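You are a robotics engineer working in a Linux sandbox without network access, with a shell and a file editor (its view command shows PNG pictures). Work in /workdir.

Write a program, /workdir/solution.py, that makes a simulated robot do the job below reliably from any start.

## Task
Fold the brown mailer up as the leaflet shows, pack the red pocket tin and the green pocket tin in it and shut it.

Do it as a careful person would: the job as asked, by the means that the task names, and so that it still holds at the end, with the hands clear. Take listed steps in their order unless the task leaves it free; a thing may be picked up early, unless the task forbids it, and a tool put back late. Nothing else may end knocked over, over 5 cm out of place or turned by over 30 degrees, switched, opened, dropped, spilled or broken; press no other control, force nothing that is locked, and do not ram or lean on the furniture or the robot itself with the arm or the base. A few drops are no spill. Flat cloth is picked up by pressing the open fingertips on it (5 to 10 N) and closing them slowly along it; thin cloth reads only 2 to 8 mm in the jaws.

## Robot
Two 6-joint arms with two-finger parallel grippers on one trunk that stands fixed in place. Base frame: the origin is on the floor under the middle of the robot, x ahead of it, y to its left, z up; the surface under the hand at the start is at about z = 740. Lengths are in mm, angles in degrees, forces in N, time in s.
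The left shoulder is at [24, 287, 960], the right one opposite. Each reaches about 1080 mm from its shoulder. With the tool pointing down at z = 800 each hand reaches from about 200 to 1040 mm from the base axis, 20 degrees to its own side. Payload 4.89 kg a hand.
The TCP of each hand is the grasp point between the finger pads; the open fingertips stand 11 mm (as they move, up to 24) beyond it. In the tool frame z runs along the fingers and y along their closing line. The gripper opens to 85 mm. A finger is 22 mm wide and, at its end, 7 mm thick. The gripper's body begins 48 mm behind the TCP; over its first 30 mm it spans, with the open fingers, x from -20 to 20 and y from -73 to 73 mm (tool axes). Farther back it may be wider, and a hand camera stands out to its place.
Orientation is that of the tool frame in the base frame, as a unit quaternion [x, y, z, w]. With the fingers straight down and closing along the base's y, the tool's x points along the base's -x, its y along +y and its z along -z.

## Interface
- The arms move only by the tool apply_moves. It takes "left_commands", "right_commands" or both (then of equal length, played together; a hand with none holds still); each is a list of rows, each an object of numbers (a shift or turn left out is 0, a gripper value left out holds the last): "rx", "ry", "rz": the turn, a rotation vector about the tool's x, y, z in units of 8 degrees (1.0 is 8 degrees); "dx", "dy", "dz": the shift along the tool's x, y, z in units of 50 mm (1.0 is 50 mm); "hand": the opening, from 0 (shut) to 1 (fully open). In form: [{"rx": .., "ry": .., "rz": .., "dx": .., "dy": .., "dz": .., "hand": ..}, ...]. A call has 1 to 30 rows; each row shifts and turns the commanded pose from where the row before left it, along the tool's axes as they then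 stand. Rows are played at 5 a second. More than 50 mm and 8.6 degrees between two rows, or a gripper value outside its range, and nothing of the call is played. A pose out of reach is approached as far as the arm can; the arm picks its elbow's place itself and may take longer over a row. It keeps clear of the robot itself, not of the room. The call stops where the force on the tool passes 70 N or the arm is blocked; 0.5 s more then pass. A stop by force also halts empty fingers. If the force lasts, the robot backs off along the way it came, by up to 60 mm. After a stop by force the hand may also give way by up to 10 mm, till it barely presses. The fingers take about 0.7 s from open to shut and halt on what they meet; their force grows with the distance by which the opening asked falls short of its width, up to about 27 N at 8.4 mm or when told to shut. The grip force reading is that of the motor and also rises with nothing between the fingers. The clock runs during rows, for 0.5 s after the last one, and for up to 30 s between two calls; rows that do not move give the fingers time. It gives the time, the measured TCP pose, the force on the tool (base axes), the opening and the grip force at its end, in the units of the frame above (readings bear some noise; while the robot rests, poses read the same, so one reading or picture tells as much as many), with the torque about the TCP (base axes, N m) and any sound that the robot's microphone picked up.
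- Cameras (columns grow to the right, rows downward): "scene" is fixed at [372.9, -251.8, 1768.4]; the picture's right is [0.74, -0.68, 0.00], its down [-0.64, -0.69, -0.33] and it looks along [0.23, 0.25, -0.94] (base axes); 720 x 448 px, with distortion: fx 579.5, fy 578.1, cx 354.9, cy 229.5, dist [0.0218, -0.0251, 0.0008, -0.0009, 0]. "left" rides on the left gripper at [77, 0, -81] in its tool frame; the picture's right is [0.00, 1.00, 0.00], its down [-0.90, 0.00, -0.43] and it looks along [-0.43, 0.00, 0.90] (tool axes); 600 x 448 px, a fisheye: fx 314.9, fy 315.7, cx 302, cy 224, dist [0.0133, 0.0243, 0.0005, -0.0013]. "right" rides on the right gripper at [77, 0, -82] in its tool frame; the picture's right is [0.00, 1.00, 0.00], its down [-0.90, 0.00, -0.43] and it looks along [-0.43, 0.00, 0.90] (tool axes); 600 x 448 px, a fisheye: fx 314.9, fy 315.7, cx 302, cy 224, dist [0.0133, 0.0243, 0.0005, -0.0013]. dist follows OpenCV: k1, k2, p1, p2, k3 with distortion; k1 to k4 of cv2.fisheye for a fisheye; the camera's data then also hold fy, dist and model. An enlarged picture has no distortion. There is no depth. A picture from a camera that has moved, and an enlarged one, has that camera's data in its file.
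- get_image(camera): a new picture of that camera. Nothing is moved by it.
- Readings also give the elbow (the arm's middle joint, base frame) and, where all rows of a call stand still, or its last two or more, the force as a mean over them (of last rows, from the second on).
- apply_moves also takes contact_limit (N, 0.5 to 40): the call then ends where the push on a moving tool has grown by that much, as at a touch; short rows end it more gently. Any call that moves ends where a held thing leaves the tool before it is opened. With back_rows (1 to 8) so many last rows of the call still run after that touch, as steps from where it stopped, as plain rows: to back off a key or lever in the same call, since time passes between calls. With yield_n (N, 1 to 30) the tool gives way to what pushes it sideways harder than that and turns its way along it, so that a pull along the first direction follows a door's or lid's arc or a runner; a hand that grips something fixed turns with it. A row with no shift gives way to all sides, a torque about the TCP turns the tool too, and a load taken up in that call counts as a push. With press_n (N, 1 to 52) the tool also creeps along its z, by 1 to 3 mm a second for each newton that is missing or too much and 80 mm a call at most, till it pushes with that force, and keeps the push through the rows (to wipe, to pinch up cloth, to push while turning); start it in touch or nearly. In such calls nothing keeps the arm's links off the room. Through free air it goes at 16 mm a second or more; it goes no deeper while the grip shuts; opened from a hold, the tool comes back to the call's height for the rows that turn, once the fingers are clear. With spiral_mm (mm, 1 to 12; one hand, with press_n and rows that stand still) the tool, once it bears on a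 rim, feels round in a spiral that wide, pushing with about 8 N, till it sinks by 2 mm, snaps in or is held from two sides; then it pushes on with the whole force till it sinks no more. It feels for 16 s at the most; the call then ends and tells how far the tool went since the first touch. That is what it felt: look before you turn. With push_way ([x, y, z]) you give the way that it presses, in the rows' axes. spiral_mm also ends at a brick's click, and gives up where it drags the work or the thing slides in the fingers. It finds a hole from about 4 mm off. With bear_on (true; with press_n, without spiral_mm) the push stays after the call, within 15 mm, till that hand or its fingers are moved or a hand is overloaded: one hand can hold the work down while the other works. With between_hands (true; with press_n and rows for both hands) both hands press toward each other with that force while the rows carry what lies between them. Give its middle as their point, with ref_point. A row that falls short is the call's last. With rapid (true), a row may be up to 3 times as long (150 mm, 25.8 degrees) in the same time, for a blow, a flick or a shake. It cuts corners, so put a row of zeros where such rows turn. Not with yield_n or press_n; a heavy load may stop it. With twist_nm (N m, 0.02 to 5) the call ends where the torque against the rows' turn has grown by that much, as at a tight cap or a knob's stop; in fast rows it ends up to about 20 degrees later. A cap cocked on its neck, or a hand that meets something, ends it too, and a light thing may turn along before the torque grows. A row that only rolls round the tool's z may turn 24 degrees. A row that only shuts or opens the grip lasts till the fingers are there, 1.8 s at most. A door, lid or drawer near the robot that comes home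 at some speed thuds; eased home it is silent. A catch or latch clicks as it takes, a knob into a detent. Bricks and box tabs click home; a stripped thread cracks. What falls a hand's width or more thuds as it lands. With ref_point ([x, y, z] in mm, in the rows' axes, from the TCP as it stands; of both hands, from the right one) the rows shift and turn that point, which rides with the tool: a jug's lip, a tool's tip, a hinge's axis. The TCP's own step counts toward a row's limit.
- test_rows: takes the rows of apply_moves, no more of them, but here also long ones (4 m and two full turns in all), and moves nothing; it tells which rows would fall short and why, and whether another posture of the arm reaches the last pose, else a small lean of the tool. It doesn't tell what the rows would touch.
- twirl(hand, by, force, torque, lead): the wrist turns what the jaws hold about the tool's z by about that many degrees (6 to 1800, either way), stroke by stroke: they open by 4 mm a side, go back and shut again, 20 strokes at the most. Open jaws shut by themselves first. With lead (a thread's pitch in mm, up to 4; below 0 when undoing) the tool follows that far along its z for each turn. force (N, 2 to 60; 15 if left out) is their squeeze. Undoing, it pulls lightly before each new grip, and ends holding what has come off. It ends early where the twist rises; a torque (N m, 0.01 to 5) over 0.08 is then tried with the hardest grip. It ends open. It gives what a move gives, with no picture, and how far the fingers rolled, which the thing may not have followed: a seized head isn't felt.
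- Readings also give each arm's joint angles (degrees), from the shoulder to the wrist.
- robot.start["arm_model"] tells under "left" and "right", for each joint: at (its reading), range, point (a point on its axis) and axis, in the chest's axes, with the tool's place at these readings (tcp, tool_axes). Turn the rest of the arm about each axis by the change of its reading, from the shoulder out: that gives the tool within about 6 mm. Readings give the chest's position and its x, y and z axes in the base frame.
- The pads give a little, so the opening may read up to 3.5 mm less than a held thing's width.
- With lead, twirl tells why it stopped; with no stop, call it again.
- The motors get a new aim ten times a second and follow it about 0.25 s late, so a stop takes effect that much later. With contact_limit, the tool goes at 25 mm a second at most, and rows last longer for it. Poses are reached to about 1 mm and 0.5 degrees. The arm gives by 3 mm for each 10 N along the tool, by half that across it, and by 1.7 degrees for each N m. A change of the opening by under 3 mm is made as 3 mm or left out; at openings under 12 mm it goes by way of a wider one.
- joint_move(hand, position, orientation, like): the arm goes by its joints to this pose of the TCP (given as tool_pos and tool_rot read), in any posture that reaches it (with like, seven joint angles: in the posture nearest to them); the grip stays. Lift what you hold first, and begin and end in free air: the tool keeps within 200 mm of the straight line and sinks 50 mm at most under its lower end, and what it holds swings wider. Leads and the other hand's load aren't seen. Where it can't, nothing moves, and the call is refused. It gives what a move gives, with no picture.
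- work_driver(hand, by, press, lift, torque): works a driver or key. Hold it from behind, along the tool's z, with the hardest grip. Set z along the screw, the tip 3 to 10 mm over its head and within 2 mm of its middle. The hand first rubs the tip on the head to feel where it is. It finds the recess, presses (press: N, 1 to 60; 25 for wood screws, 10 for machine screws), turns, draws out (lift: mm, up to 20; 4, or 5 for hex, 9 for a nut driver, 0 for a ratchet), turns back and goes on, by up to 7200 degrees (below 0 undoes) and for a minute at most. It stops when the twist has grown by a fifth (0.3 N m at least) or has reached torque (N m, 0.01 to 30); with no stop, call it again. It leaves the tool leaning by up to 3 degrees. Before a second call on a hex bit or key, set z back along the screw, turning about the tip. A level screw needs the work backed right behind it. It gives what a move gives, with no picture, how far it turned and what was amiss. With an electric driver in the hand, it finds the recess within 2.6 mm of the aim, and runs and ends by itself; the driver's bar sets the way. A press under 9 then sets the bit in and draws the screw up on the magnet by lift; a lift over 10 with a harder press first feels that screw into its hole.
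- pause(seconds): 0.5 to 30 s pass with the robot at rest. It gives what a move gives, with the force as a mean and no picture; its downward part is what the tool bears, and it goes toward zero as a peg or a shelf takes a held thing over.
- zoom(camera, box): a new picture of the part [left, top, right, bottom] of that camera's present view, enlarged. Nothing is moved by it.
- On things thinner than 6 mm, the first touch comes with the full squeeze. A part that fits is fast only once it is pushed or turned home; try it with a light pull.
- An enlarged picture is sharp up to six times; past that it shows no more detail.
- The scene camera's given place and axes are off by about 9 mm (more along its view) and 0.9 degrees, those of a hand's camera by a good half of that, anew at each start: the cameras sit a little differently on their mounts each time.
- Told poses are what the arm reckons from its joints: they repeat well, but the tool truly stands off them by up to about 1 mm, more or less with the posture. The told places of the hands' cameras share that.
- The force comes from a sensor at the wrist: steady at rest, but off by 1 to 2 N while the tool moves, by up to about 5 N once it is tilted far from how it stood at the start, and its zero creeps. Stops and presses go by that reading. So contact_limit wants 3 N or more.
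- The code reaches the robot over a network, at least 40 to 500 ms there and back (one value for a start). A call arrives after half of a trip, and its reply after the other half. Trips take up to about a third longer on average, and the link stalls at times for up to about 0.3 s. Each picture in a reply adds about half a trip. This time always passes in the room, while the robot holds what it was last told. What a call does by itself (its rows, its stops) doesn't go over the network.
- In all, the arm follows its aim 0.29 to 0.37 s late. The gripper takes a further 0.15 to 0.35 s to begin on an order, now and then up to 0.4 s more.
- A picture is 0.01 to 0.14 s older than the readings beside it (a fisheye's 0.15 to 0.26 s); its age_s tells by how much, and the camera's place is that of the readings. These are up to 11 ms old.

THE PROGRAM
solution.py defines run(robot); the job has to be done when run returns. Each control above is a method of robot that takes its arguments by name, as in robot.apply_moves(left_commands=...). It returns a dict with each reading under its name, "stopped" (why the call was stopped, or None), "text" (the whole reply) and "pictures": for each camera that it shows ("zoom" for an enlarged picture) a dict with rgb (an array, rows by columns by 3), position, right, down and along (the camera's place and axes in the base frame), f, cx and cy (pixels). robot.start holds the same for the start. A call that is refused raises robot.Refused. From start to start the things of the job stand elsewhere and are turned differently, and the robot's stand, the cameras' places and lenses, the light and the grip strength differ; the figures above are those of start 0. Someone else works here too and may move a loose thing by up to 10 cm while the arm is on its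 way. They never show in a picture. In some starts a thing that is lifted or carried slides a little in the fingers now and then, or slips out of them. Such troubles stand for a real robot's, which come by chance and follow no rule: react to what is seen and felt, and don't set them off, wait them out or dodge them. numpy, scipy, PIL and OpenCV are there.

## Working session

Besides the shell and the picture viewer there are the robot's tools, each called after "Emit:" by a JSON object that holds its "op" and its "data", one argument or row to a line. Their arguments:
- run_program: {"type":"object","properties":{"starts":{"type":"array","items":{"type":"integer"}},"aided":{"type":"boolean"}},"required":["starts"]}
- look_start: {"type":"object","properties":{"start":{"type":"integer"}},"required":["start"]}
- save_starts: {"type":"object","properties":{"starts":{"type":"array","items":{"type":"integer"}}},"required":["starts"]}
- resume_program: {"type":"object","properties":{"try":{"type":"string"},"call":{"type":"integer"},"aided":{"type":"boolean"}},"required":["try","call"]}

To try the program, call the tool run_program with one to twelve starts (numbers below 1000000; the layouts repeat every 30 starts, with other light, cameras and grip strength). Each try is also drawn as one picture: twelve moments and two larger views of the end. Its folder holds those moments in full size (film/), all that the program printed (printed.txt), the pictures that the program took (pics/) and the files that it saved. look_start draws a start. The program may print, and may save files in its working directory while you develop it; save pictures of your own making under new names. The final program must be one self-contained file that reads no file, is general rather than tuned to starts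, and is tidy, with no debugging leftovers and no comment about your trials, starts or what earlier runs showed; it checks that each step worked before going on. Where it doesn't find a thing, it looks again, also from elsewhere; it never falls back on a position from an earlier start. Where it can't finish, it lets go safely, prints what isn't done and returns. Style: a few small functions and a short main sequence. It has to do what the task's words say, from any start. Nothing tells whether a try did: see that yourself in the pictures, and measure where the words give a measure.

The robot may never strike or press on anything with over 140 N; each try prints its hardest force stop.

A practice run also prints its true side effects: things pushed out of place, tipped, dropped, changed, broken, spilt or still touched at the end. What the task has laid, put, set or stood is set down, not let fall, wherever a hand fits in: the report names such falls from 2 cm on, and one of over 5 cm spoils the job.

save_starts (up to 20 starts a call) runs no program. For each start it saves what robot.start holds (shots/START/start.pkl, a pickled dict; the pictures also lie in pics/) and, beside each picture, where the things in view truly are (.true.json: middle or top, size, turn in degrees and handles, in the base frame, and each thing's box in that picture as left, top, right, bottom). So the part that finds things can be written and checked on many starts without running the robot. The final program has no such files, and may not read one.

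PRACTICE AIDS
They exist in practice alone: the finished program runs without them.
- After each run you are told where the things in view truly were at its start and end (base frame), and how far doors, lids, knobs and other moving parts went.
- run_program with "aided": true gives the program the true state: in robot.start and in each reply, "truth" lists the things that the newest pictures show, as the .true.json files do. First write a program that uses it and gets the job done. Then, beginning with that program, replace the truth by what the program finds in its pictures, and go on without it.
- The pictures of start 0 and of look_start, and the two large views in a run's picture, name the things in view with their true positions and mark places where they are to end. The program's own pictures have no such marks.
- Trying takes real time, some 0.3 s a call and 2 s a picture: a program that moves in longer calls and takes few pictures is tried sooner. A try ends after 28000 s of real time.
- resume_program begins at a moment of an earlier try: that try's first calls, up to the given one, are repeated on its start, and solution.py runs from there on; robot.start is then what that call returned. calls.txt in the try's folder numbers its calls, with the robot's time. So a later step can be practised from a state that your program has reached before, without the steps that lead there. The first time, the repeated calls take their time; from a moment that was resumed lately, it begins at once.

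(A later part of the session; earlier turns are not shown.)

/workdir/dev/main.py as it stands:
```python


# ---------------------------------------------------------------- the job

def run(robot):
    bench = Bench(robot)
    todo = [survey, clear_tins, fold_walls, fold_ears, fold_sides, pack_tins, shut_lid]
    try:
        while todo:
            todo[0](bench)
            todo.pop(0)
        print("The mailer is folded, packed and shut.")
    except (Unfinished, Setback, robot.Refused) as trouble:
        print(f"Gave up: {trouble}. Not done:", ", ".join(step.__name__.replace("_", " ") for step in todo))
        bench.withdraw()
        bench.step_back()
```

View /workdir/tmp/m.png

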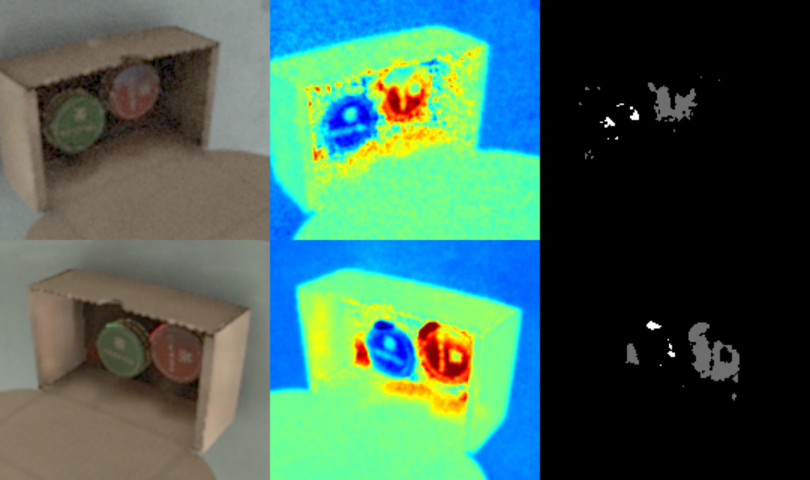

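```bash
cd /workdir; wc -l dev/src/*.py dev/main.py solution.py; diff solution.py tmp/final_v1.py && echo same
```

```text
   167 dev/src/10_base.py
    90 dev/src/20_model.py
   212 dev/src/30_sight.py
   149 dev/src/40_paths.py
   100 dev/src/50_bench.py
   393 dev/src/60_steps.py
    16 dev/main.py
  1127 solution.py
  2254 total
same
```

```bash
cd /workdir; cat dev/src/60_steps.py dev/main.py
```

```text
# ---------------------------------------------------------------- getting ready

def achieve(bench, what, work, done, expected=None, tries=5):
    """Works till the job is seen to be as it should be. Later tries are checked from other stations."""
    for count in range(tries):
        if done(bench.mailer):
            return
        try:
            work(count)
        except Setback as setback:
            print(f"{what}: {setback}")
            bench.withdraw()
        bench.look(expected, count // 2 % STATIONS)
    if not done(bench.mailer):
        raise Unfinished(what)


def survey(bench):
    """Finds the blank, the table's edge and the tins. The flat blank also shows how the cameras sit."""
    views = []
    for station in (0, 1, 2, 0):
        bench.look(station=station)
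        views += bench.seen
    bench.certainty = 1e7 * np.eye(12)
    bench.edge = find_edge(list(map(View.corrected, views, itertools.cycle(bench.errors))))
    if bench.edge is None:
        raise Unfinished("making out the table's edge")
    achieve(bench, "finding the tins", lambda _: locate_tins(bench, "red", "green"), lambda _: len(bench.tins) == 2)


def locate_tins(bench, *colours):
    """Looks the table over from all stations."""
    views = []
    for station in range(STATIONS):
        bench.step_back(station)
        views += bench.views()
    for colour in colours:
        place = find_tin(views, colour, TABLE, (bench.edge + 280, 0), (250, 560))
        if place is None:
            raise Setback(f"the {colour} tin is not to be seen on the table")
        bench.tins[colour] = place


def tin_on_table(bench, place):
    """The grip on a tin that stands there. Close to the mailer, the hand leans away from it."""
    u, v, _ = bench.mailer.local((vec(*place, TABLE), np.eye(3), 0))[0]
    return tin_pose(u, v, -CARD / 2, np.sign(u) * 90 if np.hypot(u, v) < 170 else wrap(FACING - bench.mailer.yaw))


def holds_tin(bench, side):
    return abs(bench.pose(side)[2] - 2 * TIN) < 5


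def carry_tin(bench, side, path, **limits):
    bench.move({side: path}, **limits)
    if not holds_tin(bench, side):
        raise Setback("the tin is not in the jaws")


def pick_up(bench, colour):
    """Looks at the tin from close by, and takes it once it is seen where the hand is aimed."""
    side = -1 if bench.tins[colour][1] > 0 else 1
    for _ in range(3):
        hover = drawn_back(tin_on_table(bench, bench.tins[colour]), 90, 85)
        bench.move({side: bench.over(side, hover) + [hover]})
        place = find_tin(bench.views(), colour, TABLE, bench.tins[colour], (120, 120))
        if place is None:
            break
        moved, bench.tins[colour] = np.linalg.norm(place - bench.tins[colour]), place
        if moved < 12:
            grip = tin_on_table(bench, place)
            carry_tin(bench, side, [drawn_back(grip, 25, 85), shifted(grip, 0, 85), grip])
            return side
    raise Setback("the tin is not where it was")


def clear_tin(bench, colour):
    """Sets a tin aside where it lies in the way of the blank or of the hands."""
    way = np.linspace(bench.mailer.origin[:2], (bench.edge + 110, 0), 10)
    other, = (place for name, place in bench.tins.items() if name != colour)

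    def clear(place):
        return abs(place[1]) > 335 and np.linalg.norm(way - place, axis=1).min() > 320 and np.linalg.norm(place - other) > 120

    def set_aside(count):
        if count:
            locate_tins(bench, colour)
        side = pick_up(bench, colour)
        spots = np.mgrid[bench.edge + 80:bench.edge + 300:10, -480:481:10].reshape(2, -1).T
        spot = min(filter(clear, spots), key=lambda place: np.linalg.norm(place - bench.tins[colour]))
        down = tin_on_table(bench, spot)
        carry_tin(bench, side, [shifted(bench.aim(side), 12 * W), shifted(down, 12 * W)], step=25)
        carry_tin(bench, side, [down], step=4)
        bench.let_go(side, 85)
        bench.tins[colour] = spot

    achieve(bench, f"setting the {colour} tin aside", set_aside, lambda _: clear(bench.tins[colour]), tries=10)


def clear_tins(bench):
    for colour in bench.tins:
        clear_tin(bench, colour)


def drag_blank(bench):
    """Cages the blank between two fingers and takes it toward its place at the table's edge."""
    blank = bench.mailer
    corner, places = max(((corner, cage_stroke(blank, corner, bench.edge)) for corner in itertools.product(SIDES, SIDES)),
                         key=lambda stroke: (len(stroke[1]), -cage_pose(blank, stroke[0], 0, 0)[0][1]))
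    way = np.linspace((blank.x, blank.y), (places[0].x, places[0].y), 2 + int(np.linalg.norm(places[0].origin - blank.origin) / 12))
    heading = wrap(FACING - places[len(places) // 2].yaw) // 90 * 90 + 45
    places = [Mailer(x, y, blank.yaw) for x, y in way] + places

    def cage(places, play):
        return {side: [blank.local(cage_pose(place, np.multiply(side, corner), heading, play)) for place in places] for side in SIDES}

    bench.go({side: [shifted(pose, height * W) for height in (15, 15, 8, 3, 0)] for side, (pose,) in cage([blank], 9).items()})
    bench.move(cage(places, 3.5), contact_limit=20)
    bench.move(cage(places[-1:], 7))


def carry_back(bench):
    """Takes the mailer by a wall and slides it to its working place on the table."""
    grip = side_wall_pose(-1) if rolled(bench.mailer, -1) else pinch_pose(-1, bench.mailer.folds["front"])
    bench.take(-1, grip)
    bench.move({-1: [bench.mailer.local(Mailer(bench.edge + 117, 0, FACING).placed(shifted(grip, W)))]}, step=15)
    bench.let_go(-1)


def settle(bench):
    """The flat blank belongs at the table's edge; once its front wall is up, a little farther in."""
    def at(depth, play):
        return lambda mailer: (abs(mailer.x - bench.edge - depth) < play and abs(mailer.y) < 40
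                               and abs(wrap(mailer.yaw - FACING)) < 8)

    if bench.mailer.folds["front"] < 40:
        achieve(bench, "bringing the blank to the table's edge", lambda _: drag_blank(bench), at(83, 13), tries=12)
    elif bench.mailer.folds["lid"] < 20:
        achieve(bench, "sliding the mailer to its working place", lambda _: carry_back(bench), at(117, 20))


def fold(bench, what, work, least, expected):
    """Folds the first of the expected creases till it rests beyond the least angle."""
    def settled_work(count):
        settle(bench)
        work(count)

    name = next(iter(expected))
    achieve(bench, what, settled_work, lambda mailer: mailer.folds[name] > least, expected)


# ---------------------------------------------------------------- the walls

def fold_front_wall(bench):
    """The front wall stands out over the table's edge, so a finger gets under it."""
    mailer = bench.mailer
    path, back = front_wall_path(mailer, max(-3, mailer.folds["front"] - 12), 160), front_wall_path(mailer, 160, 66)
    bench.press(-1, resting(-45, 22, 0, tool(-15, 10)))
    bench.go({1: [shifted(path[0], vec(0, -15, -3))] * 2 + path})
    bench.robot.pause(seconds=20)
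    bench.move({1: back + [shifted(back[-1], vec(0, -10, 20))]})


def get_under(bench, side, pose, heel, degrees):
    """One hand tips the mailer by its front wall; the other slides a finger under the side that comes up."""
    grip = pinch_pose(-side, bench.mailer.folds["front"])
    bench.take(-side, grip)
    bench.move({-side: [swung(grip, vec(-side * heel, 0, 0), V, -side * degrees)]})
    bench.go({side: [shifted(pose, side * 40 * U)]})
    bench.move({side: [pose]}, step=20)
    bench.move({-side: [shifted(grip, -2 * W)]})


def lift_lid(bench):
    """Creases the back wall so far that the lid's weight can't tip the mailer over."""
    mailer = bench.mailer
    path, back = back_wall_path(mailer, 7.5, 95), back_wall_path(mailer, 95, 30)
    get_under(bench, 1, path[0], 131, 14)
    bench.let_go(-1)
    bench.press(-1, resting(-40, 20, 0, tool(-15, -15)))
    bench.move({1: path})
    bench.robot.pause(seconds=10)
    bench.move({1: back + [shifted(back[-1], 70 * U)]})


def fold_back_wall(bench):
    mailer = bench.mailer
    path, back = back_wall_path(mailer, mailer.folds["back"] - 8, 163), back_wall_path(mailer, 70, 163)[::-1]
    bench.press(-1, resting(-150, 20, 0, tool(-25, 0, -U)))
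    bench.go({1: [shifted(path[0], 40 * U)] + path})
    bench.robot.pause(seconds=30)
    bench.move({1: back + [shifted(back[-1], 70 * U)]})


def fold_ear(bench, name, count):
    mailer, side = bench.mailer, name[1]
    path, back = ear_path(mailer, name, mailer.folds[name] - 14, 172), ear_path(mailer, name, 172, 75)
    bench.press(-side, resting(-side * 15, -10, 0, tool(-side * 15, -11)))
    bench.go({side: [shifted(path[0], side * 40 * U)] + path})
    bench.robot.pause(seconds=1 + 8 * count)
    bench.move({side: back + [drawn_back(back[-1], 80)]})


def raise_side(bench, side):
    """Stands the side flap up against the ears; it springs about half way back."""
    path = side_raise_path(bench.mailer, side, 15)
    get_under(bench, side, path[0], 88, 9)
    bench.move({side: path + path[:2:-1] + [drawn_back(path[3], 40)]})
    bench.let_go(-side)


def square_walls(bench, side):
    """The other hand keeps the front wall upright; this one sets the back wall upright by its ear."""
    mailer, ear = bench.mailer, ("back ear", side)
    front = [pinch_pose(-side, fold) for fold in steps(mailer.folds["front"], 88, 4)]
    back = [gripping(mailer, ear, side * 112, 82, (-side * 0.45, -1), -V, {"back": fold, ear: 88})
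            for fold in steps(mailer.folds["back"], 88, 4)]
    bench.take(-side, front[0])
    bench.move({-side: front + [shifted(front[-1], -2 * W)]})
    bench.take(side, back[0])
    bench.move({side: back})
    bench.let_go(side)


def rolled(mailer, side):
    return mailer.folds["outer", side] > 80 and mailer.folds["top", side] > 60


def lock_side(bench, side):
    """Rolls the side flap over the ears, clamps it and drags the inner wall down till its tab clicks home."""
    mailer, clicks, clamp = bench.mailer, bench.arms.clicks, side_clamp_path(side)
    if rolled(mailer, -side):
        bench.take(-side, side_wall_pose(-side))
    elif not rolled(mailer, side):
        square_walls(bench, side)
    if rolled(mailer, side):
        bench.go({side: clamp})
    else:
        path = side_raise_path(mailer, side, max(15, mailer.folds["outer", side] - 12))
        bench.go({side: [shifted(path[0], side * 30 * U)] + path + side_roll_path(mailer, side) + clamp})
    if bench.pose(side)[2] < 13:
        bench.move({side: [shifted(clamp[-1], -depth * W) for depth in steps(6, 26, 2)]})
    bench.let_go(side)
    if bench.arms.clicks > clicks or rolled(mailer, side):
        top = resting(side * 83.5, -10, 63, tool(side * 8, -8))
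        bench.press(side, top, 18)
        bench.move({side: [shifted(top, 20 * W)]}, step=10)
    bench.let_go(-side)


def fold_walls(bench):
    fold(bench, "folding the front wall", lambda _: fold_front_wall(bench), 80,
         {"front": 89} | {("front ear", side): -22 for side in SIDES})
    fold(bench, "lifting the lid", lambda _: lift_lid(bench), 28, {"back": 45})
    fold(bench, "folding the back wall", lambda _: fold_back_wall(bench), 85,
         {"back": 90, "front": 80} | {("back ear", side): -22 for side in SIDES})


def fold_ears(bench):
    for side, wall in itertools.product(SIDES, ("front", "back")):
        ear = f"{wall} ear", side
        fold(bench, f"folding the {HAND[side]} {wall} ear", lambda count: fold_ear(bench, ear, count), 77, {ear: 88, wall: 77})


def fold_sides(bench):
    for side in SIDES:
        fold(bench, f"raising the {HAND[side]} wall", lambda _: raise_side(bench, side), 20, {("outer", side): 40})
    for side in SIDES:
        clicks = bench.arms.clicks
        square = dict.fromkeys([(name, side) for name in ("outer", "top", "inner", "front ear", "back ear")] + ["front", "back"], 90.0)
        settle(bench)
        achieve(bench, f"locking the {HAND[side]} wall", lambda _: lock_side(bench, side),
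                lambda mailer: rolled(mailer, side) and bench.arms.clicks > clicks, square)
        bench.mailer = bench.mailer.folded(square)
        bench.loose = [name for name in bench.loose if name not in (*square, "lid")] + ["lid"]


# ---------------------------------------------------------------- the tins

def tin_inside(bench, colour):
    """Where in the mailer the last look shows the tin (u, v), or None."""
    place = find_tin(bench.seen, colour, TABLE + CARD, bench.mailer.origin, (32, 60))
    return None if place is None else bench.mailer.local((vec(*place, TABLE), np.eye(3), 0))[0][:2]


def put_tin(bench, colour, goal, heading, count):
    """Carries the tin low to the mailer's side, and lifts it only to get over the wall."""
    settle(bench)
    if count:
        locate_tins(bench, colour)
    side = pick_up(bench, colour)
    taken = bench.aim(side)
    beside = tin_pose(side * 175, 0, 12, heading)
    over, down = (tin_pose(*goal, CARD / 2 + height, heading) for height in (75, 0))
    try:
        carry_tin(bench, side, [shifted(taken, 12 * W), beside], step=25)
        bench.check_place()
        carry_tin(bench, side, [shifted(beside, 65 * W), over, shifted(down, 25 * W)], step=25)
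        carry_tin(bench, side, [down], step=5)
    except Setback:
        if holds_tin(bench, side):
            bench.move({side: bench.over(side, taken) + [shifted(taken, 15 * W), shifted(taken, 5 * W), taken]})
        raise
    bench.let_go(side, 61)


def make_room(bench, colour):
    """Slides a packed tin toward the nearer end of the mailer."""
    place = tin_inside(bench, colour)
    if place is None:
        raise Setback("the tin is not in sight")
    side = 1 if place[0] > 0 else -1
    behind, ahead = (tips_at(vec(u, place[1], 12), tool(0, -12)) for u in (place[0] - side * 50, side * 2.5))
    bench.go({side: [behind]})
    bench.move({side: [ahead, shifted(ahead, -side * 6 * U)]}, step=10)


def pack_tins(bench):
    def packed(colour, aside=0):
        place = tin_inside(bench, colour)
        return place is not None and abs(place[0]) >= aside

    achieve(bench, "packing the red tin", lambda count: put_tin(bench, "red", (-13, -2), 0, count),
            lambda _: packed("red"), tries=10)
    achieve(bench, "making room for the green tin", lambda _: make_room(bench, "red"), lambda _: packed("red", 30))
    end = np.sign(tin_inside(bench, "red")[0])
    achieve(bench, "packing the green tin", lambda count: put_tin(bench, "green", (-end * 23, 12), end * 30, count),
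            lambda _: packed("green"), tries=10)


# ---------------------------------------------------------------- the lid

def fold_tuck(bench, count):
    mailer, peak = bench.mailer, 140 + 8 * count
    bench.take(-1, side_wall_pose(-1))
    bench.take(1, tuck_pose(mailer, mailer.folds["tuck"]), 50)
    bench.move({1: [tuck_pose(mailer, fold) for fold in (*steps(mailer.folds["tuck"], peak, 8), *steps(peak, 80, 8))]})
    bench.let_go(1)
    bench.move({1: [drawn_back(tuck_pose(mailer, 0), 60, 30)]})
    bench.let_go(-1)


def fold_wing(bench, side, count):
    path = fold_over_path(bench.mailer, ("wing", side), side * 77, 174, tool(side * 70, 0, W), 30, 0)
    bench.take(-side, side_wall_pose(-side))
    bench.go({side: [drawn_back(shifted(path[0], 15 * V), 60), shifted(path[0], 15 * V)] + path})
    bench.robot.pause(seconds=1 + 9 * count)
    bench.let_go(side, 85)
    bench.let_go(-side)


def hold_down(bench):
    """The upper finger of the open left hand presses on the wall's top, clear of the lid's way."""
    axes = tool(-50, 0)
    bench.press(-1, tips_at(vec(-84.5, -10, 63 + CARD / 2) + 15 * axes[:, 1], axes, 30), 8)


def lower_lid(bench):
    """Creases the lid's hinge, and so starts the wings between the side walls."""
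    hold_down(bench)
    path = lid_path(bench.mailer, bench.mailer.folds["lid"] - 8, 80)
    bench.go({1: [shifted(path[0], 15 * V)] + path + lid_path(bench.mailer, 80, 30)})


def tuck_in(bench):
    """The jaws bend the tuck flap in behind the front wall; then they open, and one finger presses the lid home."""
    mailer = bench.mailer
    bend = [roof_pose(mailer, *folds) for folds in (
        (mailer.folds["lid"], mailer.folds["tuck"]), (44, 82), (47, 96), (50, 106), (52, 114), (57, 114), (62, 112))]
    shut = [roof_pose(mailer, lid, np.interp(lid, (62, 68, 76, 96), (112, 85, 64, 45))) for lid in steps(63, 96, 1.2)]
    wide = bend[0][2] + 8
    hold_down(bench)
    bench.go({1: [drawn_back(bend[0], 40, wide), shifted(bend[0], 0, wide)] + bend})
    bench.move({1: shut})
    bench.robot.pause(seconds=15)
    bench.move({1: [drawn_back(shut[-1], 50)]})


def press_lid(bench):
    mailer = bench.mailer
    hold_down(bench)
    bench.go({1: [against(mailer, "lid", 0, 198, {"lid": fold}, tool(10, -5)) for fold in steps(mailer.folds["lid"] - 10, 98, 4)]})
    bench.robot.pause(seconds=30)


def shut_lid(bench):
    fold(bench, "folding the tuck flap", lambda count: fold_tuck(bench, count), 58, {"tuck": 70})
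    for side in SIDES:
        fold(bench, f"folding the {HAND[side]} wing", lambda count: fold_wing(bench, side, count), 85, {("wing", side): 94})
    fold(bench, "lowering the lid", lambda _: lower_lid(bench), 28, {"lid": 40})
    fold(bench, "tucking the flap in", lambda _: tuck_in(bench), 58, {"lid": 91, "tuck": 89})
    fold(bench, "pressing the lid shut", lambda _: press_lid(bench), 86, {"lid": 91, "tuck": 89})


# ---------------------------------------------------------------- the job

def run(robot):
    bench = Bench(robot)
    todo = [survey, clear_tins, fold_walls, fold_ears, fold_sides, pack_tins, shut_lid]
    try:
        while todo:
            todo[0](bench)
            todo.pop(0)
        print("The mailer is folded, packed and shut.")
    except (Unfinished, Setback, robot.Refused) as trouble:
        print(f"Gave up: {trouble}. Not done:", ", ".join(step.__name__.replace("_", " ") for step in todo))
        bench.withdraw()
        bench.step_back()
```

```bash
cd /workdir; cat dev/src/30_sight.py dev/src/50_bench.py
```

```text
# ---------------------------------------------------------------- sight

def outline_samples():
    """Points along the panels' outlines: the panel's number, the place on the flat blank, the way out."""
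    samples = []
    for number, (*_, outline) in enumerate(PANELS.values()):
        sense = np.sign(cv2.contourArea(np.float32(outline), True))
        for start, run in zip(outline, np.roll(outline, -1, 0) - outline):
            count = round(np.linalg.norm(run) / 7)
            samples += [(number, *(start + run * (i + 0.5) / count), 0, *unit([run[1], -run[0], 0]) * sense)
                        for i in range(count)]
    samples = np.array(samples)
    return samples[:, 0].astype(int), samples[:, 1:4], samples[:, 4:]


def panel_map():
    """The number of the panel at each millimetre of the flat blank, counted from (-300, -300)."""
    numbers = np.full((600, 600), 255, np.uint8)
    for number, (*_, outline) in enumerate(PANELS.values()):
        cv2.fillPoly(numbers, [np.int32(np.round(outline + 300))], number)
    return numbers


EDGE_PANEL, EDGE_POINT, EDGE_OUT = outline_samples()
PANEL_MAP = panel_map()


class View:
    """A hand camera's picture, with its colours measured against the table's."""

    def __init__(self, picture, error):
        self.camera, self.error = picture, error
        self.eye = np.array(picture["position"])
        self.axes = np.column_stack([picture[name] for name in ("right", "down", "along")])
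        rgb = cv2.GaussianBlur(np.float32(picture["rgb"]), (0, 0), 0.7)
        gripper = (rgb.max(2) < 70) & (np.arange(len(rgb))[:, None] > 0.55 * len(rgb))
        self.known = 1 - cv2.dilate(np.float32(gripper), np.ones((11, 11)))
        chroma = -np.diff(np.log(rgb + 4), axis=2)
        lit = chroma[rgb.min(2) > 50]
        chroma -= np.median(lit[lit[:, 0] < np.percentile(lit[:, 0], 40)], axis=0)
        self.red, self.yellow = np.float32(chroma.transpose(2, 0, 1)).copy()
        self.light = np.log(rgb.mean(2) + 4)
        self.warm = np.minimum(self.red + 0.55 * self.yellow, 0.45)
        hue = self.yellow - 0.25 * self.red  # card in the shade looks yellower
        card = (self.warm > 0.25) & (hue > -0.1) & (hue < np.interp(self.light, (3.6, 4.4), (0.55, 0.3)))
        self.card = cv2.GaussianBlur(np.float32(card), (0, 0), 1)

    def corrected(self, error):
        view = copy.copy(self)
        view.error = error.copy()
        return view

    def project(self, points, error=None):
        """Pixels of points in the base frame. The error is the camera's shift and turn on its mount."""
        error = self.error if error is None else error
        local = ((points - self.eye) @ self.axes - error[:3]) @ cv2.Rodrigues(np.radians(error[3:]))[0]
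        radius = np.hypot(local[..., 0], local[..., 1]) + 1e-9
        angle = np.arctan2(radius, local[..., 2])
        scale = angle * np.polyval([*self.camera["dist"][::-1], 1], angle ** 2) / radius
        return local[..., :2] * scale[..., None] * (self.camera["f"], self.camera["fy"]) + (self.camera["cx"], self.camera["cy"])

    @staticmethod
    def at(image, pixels):
        return map_coordinates(image, [pixels[..., 1], pixels[..., 0]], order=1)

    def edges(self, panels):
        """The mailer's edges that this camera can see: panel, point, pixel, way out, and whether no card is behind."""
        axes, shifts = panels
        frames = axes[EDGE_PANEL]
        out = np.einsum("nij,nj->ni", frames, EDGE_OUT)
        places = np.einsum("nij,nj->ni", frames, EDGE_POINT) + shifts[EDGE_PANEL]
        eyes, rays = np.einsum("kij,ki->kj", axes, self.eye - shifts), (places + 4 * out - self.eye) @ axes
        far = -eyes[:, 2:] / rays[..., 2]
        hits = np.clip(eyes[:, None, :2] + far[..., None] * rays[..., :2] + 300.5, 0, 599).astype(int)
        far[PANEL_MAP[hits[..., 1], hits[..., 0]] != np.arange(len(axes))[:, None]] = np.inf
        behind = far.min(0)
        across = np.cross(np.cross(frames[:, :, 2], out), places - self.eye)
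        across *= (np.sign((across * out).sum(1)) / np.linalg.norm(across, axis=1))[:, None]
        face = np.sign((across * frames[:, :, 2]).sum(1))[:, None] * CARD / 2
        places += face * frames[:, :, 2]
        pixels = self.project(places)
        ways = self.project(places + across) - pixels
        ways /= np.linalg.norm(ways, axis=1)[:, None]
        seen = (behind > 1.005) & (self.at(self.known, pixels) > 0.5)
        return EDGE_PANEL[seen], (EDGE_POINT + face * W)[seen], pixels[seen], ways[seen], np.isinf(behind[seen])

    def support(self, panels):
        """For each edge point in view, how well the picture bears it out (-1 to 1)."""
        _, _, pixels, ways, free = self.edges(panels)
        inner, outer = pixels - 3 * ways, pixels + 3 * ways
        card_in, card_out = self.at(self.card, inner), self.at(self.card, outer)
        contrast = np.minimum(abs(self.at(self.light, inner) - self.at(self.light, outer)) / 0.2, 1)
        return np.where(free, 1.5 * card_in - card_out - 0.5, (0.9 * contrast - 0.3) * card_in - 0.7 * (1 - card_in))

    def misfit(self, panels, reach):
        """Edge points, how far along its way out the nearest clear edge lies from each, and its weight."""
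        numbers, points, pixels, ways, free = self.edges(panels)
        offsets = steps(-reach, reach, 0.25)
        probes = pixels[:, None] + offsets[:, None] * ways[:, None]
        warm, light = (self.at(image, probes - ways[:, None]) - self.at(image, probes + ways[:, None])
                       for image in (self.warm, self.light))
        strength = np.where(free[:, None], warm, abs(light)) * self.at(self.card, probes - 2.5 * ways[:, None])
        best = (strength * np.exp(-(offsets / reach) ** 2)).argmax(1)
        weights = np.clip(strength[np.arange(len(best)), best] / 0.2 - 0.2, 0, 1) * np.where(free, 1, 0.3)
        return numbers, points, ways, offsets[best], weights / (1 + (3 * offsets[best] / reach) ** 2)


def support(mailer, views):
    panels = mailer.panels()
    return np.concatenate([view.support(panels) for view in views])


def search_place(mailer, views, spread):
    """Tries the mailer's shape at all places and turns about where it was."""
    axes, shifts = Mailer(0, 0, 0, mailer.folds).panels()
    shape = (np.einsum("nij,nj->ni", axes[EDGE_PANEL], EDGE_POINT - 6 * EDGE_OUT) + shifts[EDGE_PANEL])[::4]
    grid = np.mgrid[-spread:spread:12, -spread:spread:12, :1].reshape(3, -1).T + (mailer.x, mailer.y, 0)
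    found = []
    for yaw in range(0, 360, 6) if mailer.flat else mailer.yaw + steps(-36, 36, 6):
        points = grid[:, None] + shape @ turn(W, yaw).T
        cover = sum(view.at(view.card + 0.4 * (1 - view.known), view.project(points)).sum(1) for view in views)
        found.append((cover.max(), *grid[cover.argmax(), :2], yaw))
    return [Mailer(*place, mailer.folds) for _, *place in sorted(found)[-5:]]


def search_folds(mailer, views, names):
    """Tries the first crease through its range and the others near their angles; takes what the pictures clearly favour."""
    for count, name in enumerate(names):
        if name[0] in ("top", "inner"):
            continue
        if count:
            trials = [{name: mailer.folds[name] + change} for change in steps(-21, 21, 3)]
        elif name[0] == "outer":
            trials = [{name: fold, ("top", name[1]): bend, ("inner", name[1]): bend}
                      for fold, bend in [(90, 90), *itertools.product(steps(0, 70, 5), steps(0, 70, 10))]]
        else:
            trials = [{name: fold} for fold in (steps(-9, 99, 3) if name in ("back", "front", "lid") else steps(-25, 125, 5))]
        options = [mailer] + [mailer.folded(folds) for folds in trials]
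        mailer = max(options, key=lambda option: support(option, views).sum() + 6 * (option is options[0]))
    return mailer


def refine(mailer, views, certainty, loose):
    """Fits the place, the loose creases and the two cameras' errors to the edges; tells how sure the errors then are."""
    start = np.array([*views[0].error, *views[1].error, mailer.x, mailer.y, mailer.yaw, *map(mailer.folds.get, loose)])
    prior = block_diag(certainty, np.diag([1e-4] * 3 + [0.05] * len(loose)))

    def mailer_of(state):
        return Mailer(*state[12:15], mailer.folds | dict(zip(loose, state[15:])))

    state = start.copy()
    for reach in (7, 5, 4, 3, 3) if loose else (12, 9, 6, 4, 3, 3):
        nudged = np.vstack([state, state + 0.01 * np.eye(len(state))])
        shapes = [mailer_of(other).panels() for other in nudged]
        normal, pull = prior.copy(), prior @ (start - state)
        for view, part in zip(views, (slice(0, 6), slice(6, 12))):
            numbers, points, ways, offsets, weights = view.corrected(state[part]).misfit(shapes[0], reach)
            pixels = np.array([view.project(np.einsum("nij,nj->ni", axes[numbers], points) + shifts[numbers], other[part])
                               for other, (axes, shifts) in zip(nudged, shapes)])
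            slopes = ((pixels[1:] - pixels[0]) * ways).sum(2) / 0.01
            normal += slopes * weights @ slopes.T
            pull += slopes @ (weights * offsets)
        state += np.linalg.solve(normal, pull)
    return mailer_of(state), state[:12].reshape(2, 6), np.linalg.inv(np.linalg.inv(normal)[:12, :12])


def find_edge(views):
    """The x of the table's near edge, where the floor's grey gives way to the table's colour."""
    points = np.mgrid[250:700:2, -450:450:10, TABLE:TABLE + 1].transpose(1, 2, 3, 0)[:, :, 0]
    rise = 0
    for view in views:
        pixels = view.project(points)
        table = view.at(np.float32(np.hypot(view.red, view.yellow) < 0.1), pixels)
        clear = view.at(view.known * (1 - view.card), pixels)
        rise += ((table[8:] - table[:-8]) * clear[8:] * clear[:-8]).sum(1)
    rise = np.convolve(rise, np.ones(7) / 7, "same")
    return points[rise.argmax() + 4, 0, 0] if rise.max() > 15 else None


def find_tin(views, colour, floor, middle, spread):
    """The place of the tin that stands on that floor: a round outline with its colour inside. None if it isn't seen."""
    ring = np.array([(cos(angle), sin(angle), 0) for angle in range(0, 360, 15)])
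    masks = [view.known * np.float32(view.red > 0.62 + view.yellow.clip(0) / 2 if colour == "red" else view.red < -0.14)
             for view in views]

    def tint(places):
        points = places[:, None] + np.vstack([ring[::2] * 24 - 6 * W, ring[::3] * 14])
        return np.array([view.at(mask, view.project(points)).mean(1) for view, mask in zip(views, masks)])

    def outline(view, places):
        sight = (view.eye - places)[:, None]
        foot = places[:, None] - TIN_HEIGHT * W * ((sight * ring).sum(2, keepdims=True) > TIN)
        blur = np.maximum(1.5, np.linalg.norm(sight, axis=2, keepdims=True) / 200)
        inner, outer = (view.project(foot + ring * (TIN + way * blur)) for way in (-1, 1))
        change = np.hypot(*(view.at(image, inner) - view.at(image, outer) for image in (view.red, view.light)))
        return (np.tanh(change / 0.3) * view.at(view.known, inner) * view.at(view.known, outer)).mean(1)

    def match(places):
        return (np.minimum(tint(places) + 0.5, 1) * [outline(view, places) for view in views]).sum(0)

    def around(place, x, y, step):
        return np.mgrid[-x:x:step, -y:y:step, :1].reshape(3, -1).T + (*place[:2], floor + TIN_HEIGHT)

    places = around(middle, *spread, 8)
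    for reach, step, best in ((4, 2, 60), (3, 0.5, 1)):
        places = places[tint(places).max(0) > 0.25]
        if not len(places):
            return None
        places = np.vstack([around(place, reach, reach, step) for place in places[match(places).argsort()[-best:]]])
    scores = match(places)
    return places[scores.argmax(), :2] if scores.max() > 0.45 else None


# ---------------------------------------------------------------- the bench

class Bench:
    """The two hands at work on the mailer, and what is known about it. Poses are in the mailer's axes."""

    def __init__(self, robot):
        self.robot, self.arms = robot, Arms(robot)
        self.mailer, self.loose, self.untouched = Mailer(640, 0, FACING), [], False
        self.errors, self.certainty = np.zeros((2, 6)), np.diag(np.tile([1 / 9] * 3 + [1 / 0.09] * 3, 2))
        self.seen, self.edge, self.tins = [], None, {}

    def aim(self, side):
        return self.mailer.local(self.arms.aim[side])

    def pose(self, side):
        return self.mailer.local(self.arms.pose(side))

    def move(self, ways, **limits):
        why = self.arms.move({side: list(map(self.mailer.placed, poses)) for side, poses in ways.items()}, **limits)
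        if why:
            raise Setback(why)

    def over(self, side, pose):
        """The way up, and over the top of the mailer to above a pose."""
        top = max((shift + PANELS[name][3] @ axes[:, :2].T)[:, 2].max()
                  for name, (axes, shift) in self.mailer.frames().items())
        return [risen(self.aim(side), top + 65), risen(pose, top + 65)]

    def go(self, ways):
        """Comes down on the poses from above, unless the mailer has been moved since the last look."""
        self.move({side: self.over(side, poses[0]) for side, poses in ways.items()})
        self.check_place()
        self.move(ways)

    def check_place(self):
        untouched, self.untouched = self.untouched, False
        if untouched and not self.in_place():
            raise Setback("the mailer has been moved")

    def in_place(self):
        return support(self.mailer, self.views()).mean() > 0.25

    def take(self, side, grip, opening=30):
        self.go({side: [drawn_back(grip, 50, opening), shifted(grip, 0, opening), grip]})

    def press(self, side, touch, depth=10):
        """Holds the card down: the arm gives like a spring, so the depth sets the force."""
        self.go({side: [shifted(touch, 10 * W)]})
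        self.move({side: [shifted(touch, -depth * W)]}, step=4)
        if self.arms.read(side, "contact_force")[2] < 6:
            raise Setback("the finger has missed the card")

    def let_go(self, side, opening=30):
        pose = shifted(self.pose(side), 0, self.aim(side)[2])
        self.move({side: [pose, shifted(pose, 0, opening), drawn_back(pose, 50, opening)]})

    def withdraw(self):
        """Opens both hands where they are, and draws them back."""
        for side in SIDES:
            with contextlib.suppress(Setback):
                self.let_go(side, min(85, self.pose(side)[2] + 20))

    def step_back(self, station=0):
        poses = {side: self.mailer.squared(view_pose(side, station)) for side in SIDES}
        with contextlib.suppress(Setback):
            self.move({side: self.over(side, pose) + [pose] for side, pose in poses.items()})
        for side, pose in poses.items():
            self.arms.realign(side, self.mailer.placed(pose))

    def views(self):
        self.robot.pause(seconds=0.5)
        return [View(self.robot.get_image(camera=HAND[side])["pictures"][HAND[side]], error)
                for side, error in zip(SIDES, self.errors)]

    def fit(self, guess, worked):
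        """The mailer nearest to a guess that suits the last views, and how well it does."""
        if self.loose:
            guess = search_folds(refine(guess, self.seen, self.certainty, [])[0], self.seen, worked)
        mailer, errors, certainty = refine(guess, self.seen, self.certainty, self.loose)
        return support(mailer, list(map(View.corrected, self.seen, errors))).mean(), mailer, errors, certainty

    def look(self, expected=None, station=0):
        """Steps back and finds the mailer anew. Expected: the angles that the creases just worked should have."""
        expected = expected or {}
        self.loose += [name for name in expected if name not in self.loose]
        guesses = [self.mailer.folded(expected), self.mailer][:1 + bool(expected)]
        for more in range(STATIONS):
            self.step_back((station + more) % STATIONS)
            self.seen = self.views()
            for wide in (False, True):
                places = [place for guess in guesses for place in search_place(guess, self.seen, 190)] if wide else guesses
                score, *found = max((self.fit(place, expected) for place in places), key=lambda fit: fit[0])
                if score > (0.75 if guesses[0].flat else 0.5):
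                    self.mailer, self.errors, self.certainty = found
                    self.untouched = True
                    return
        raise Unfinished("making out the mailer")
```

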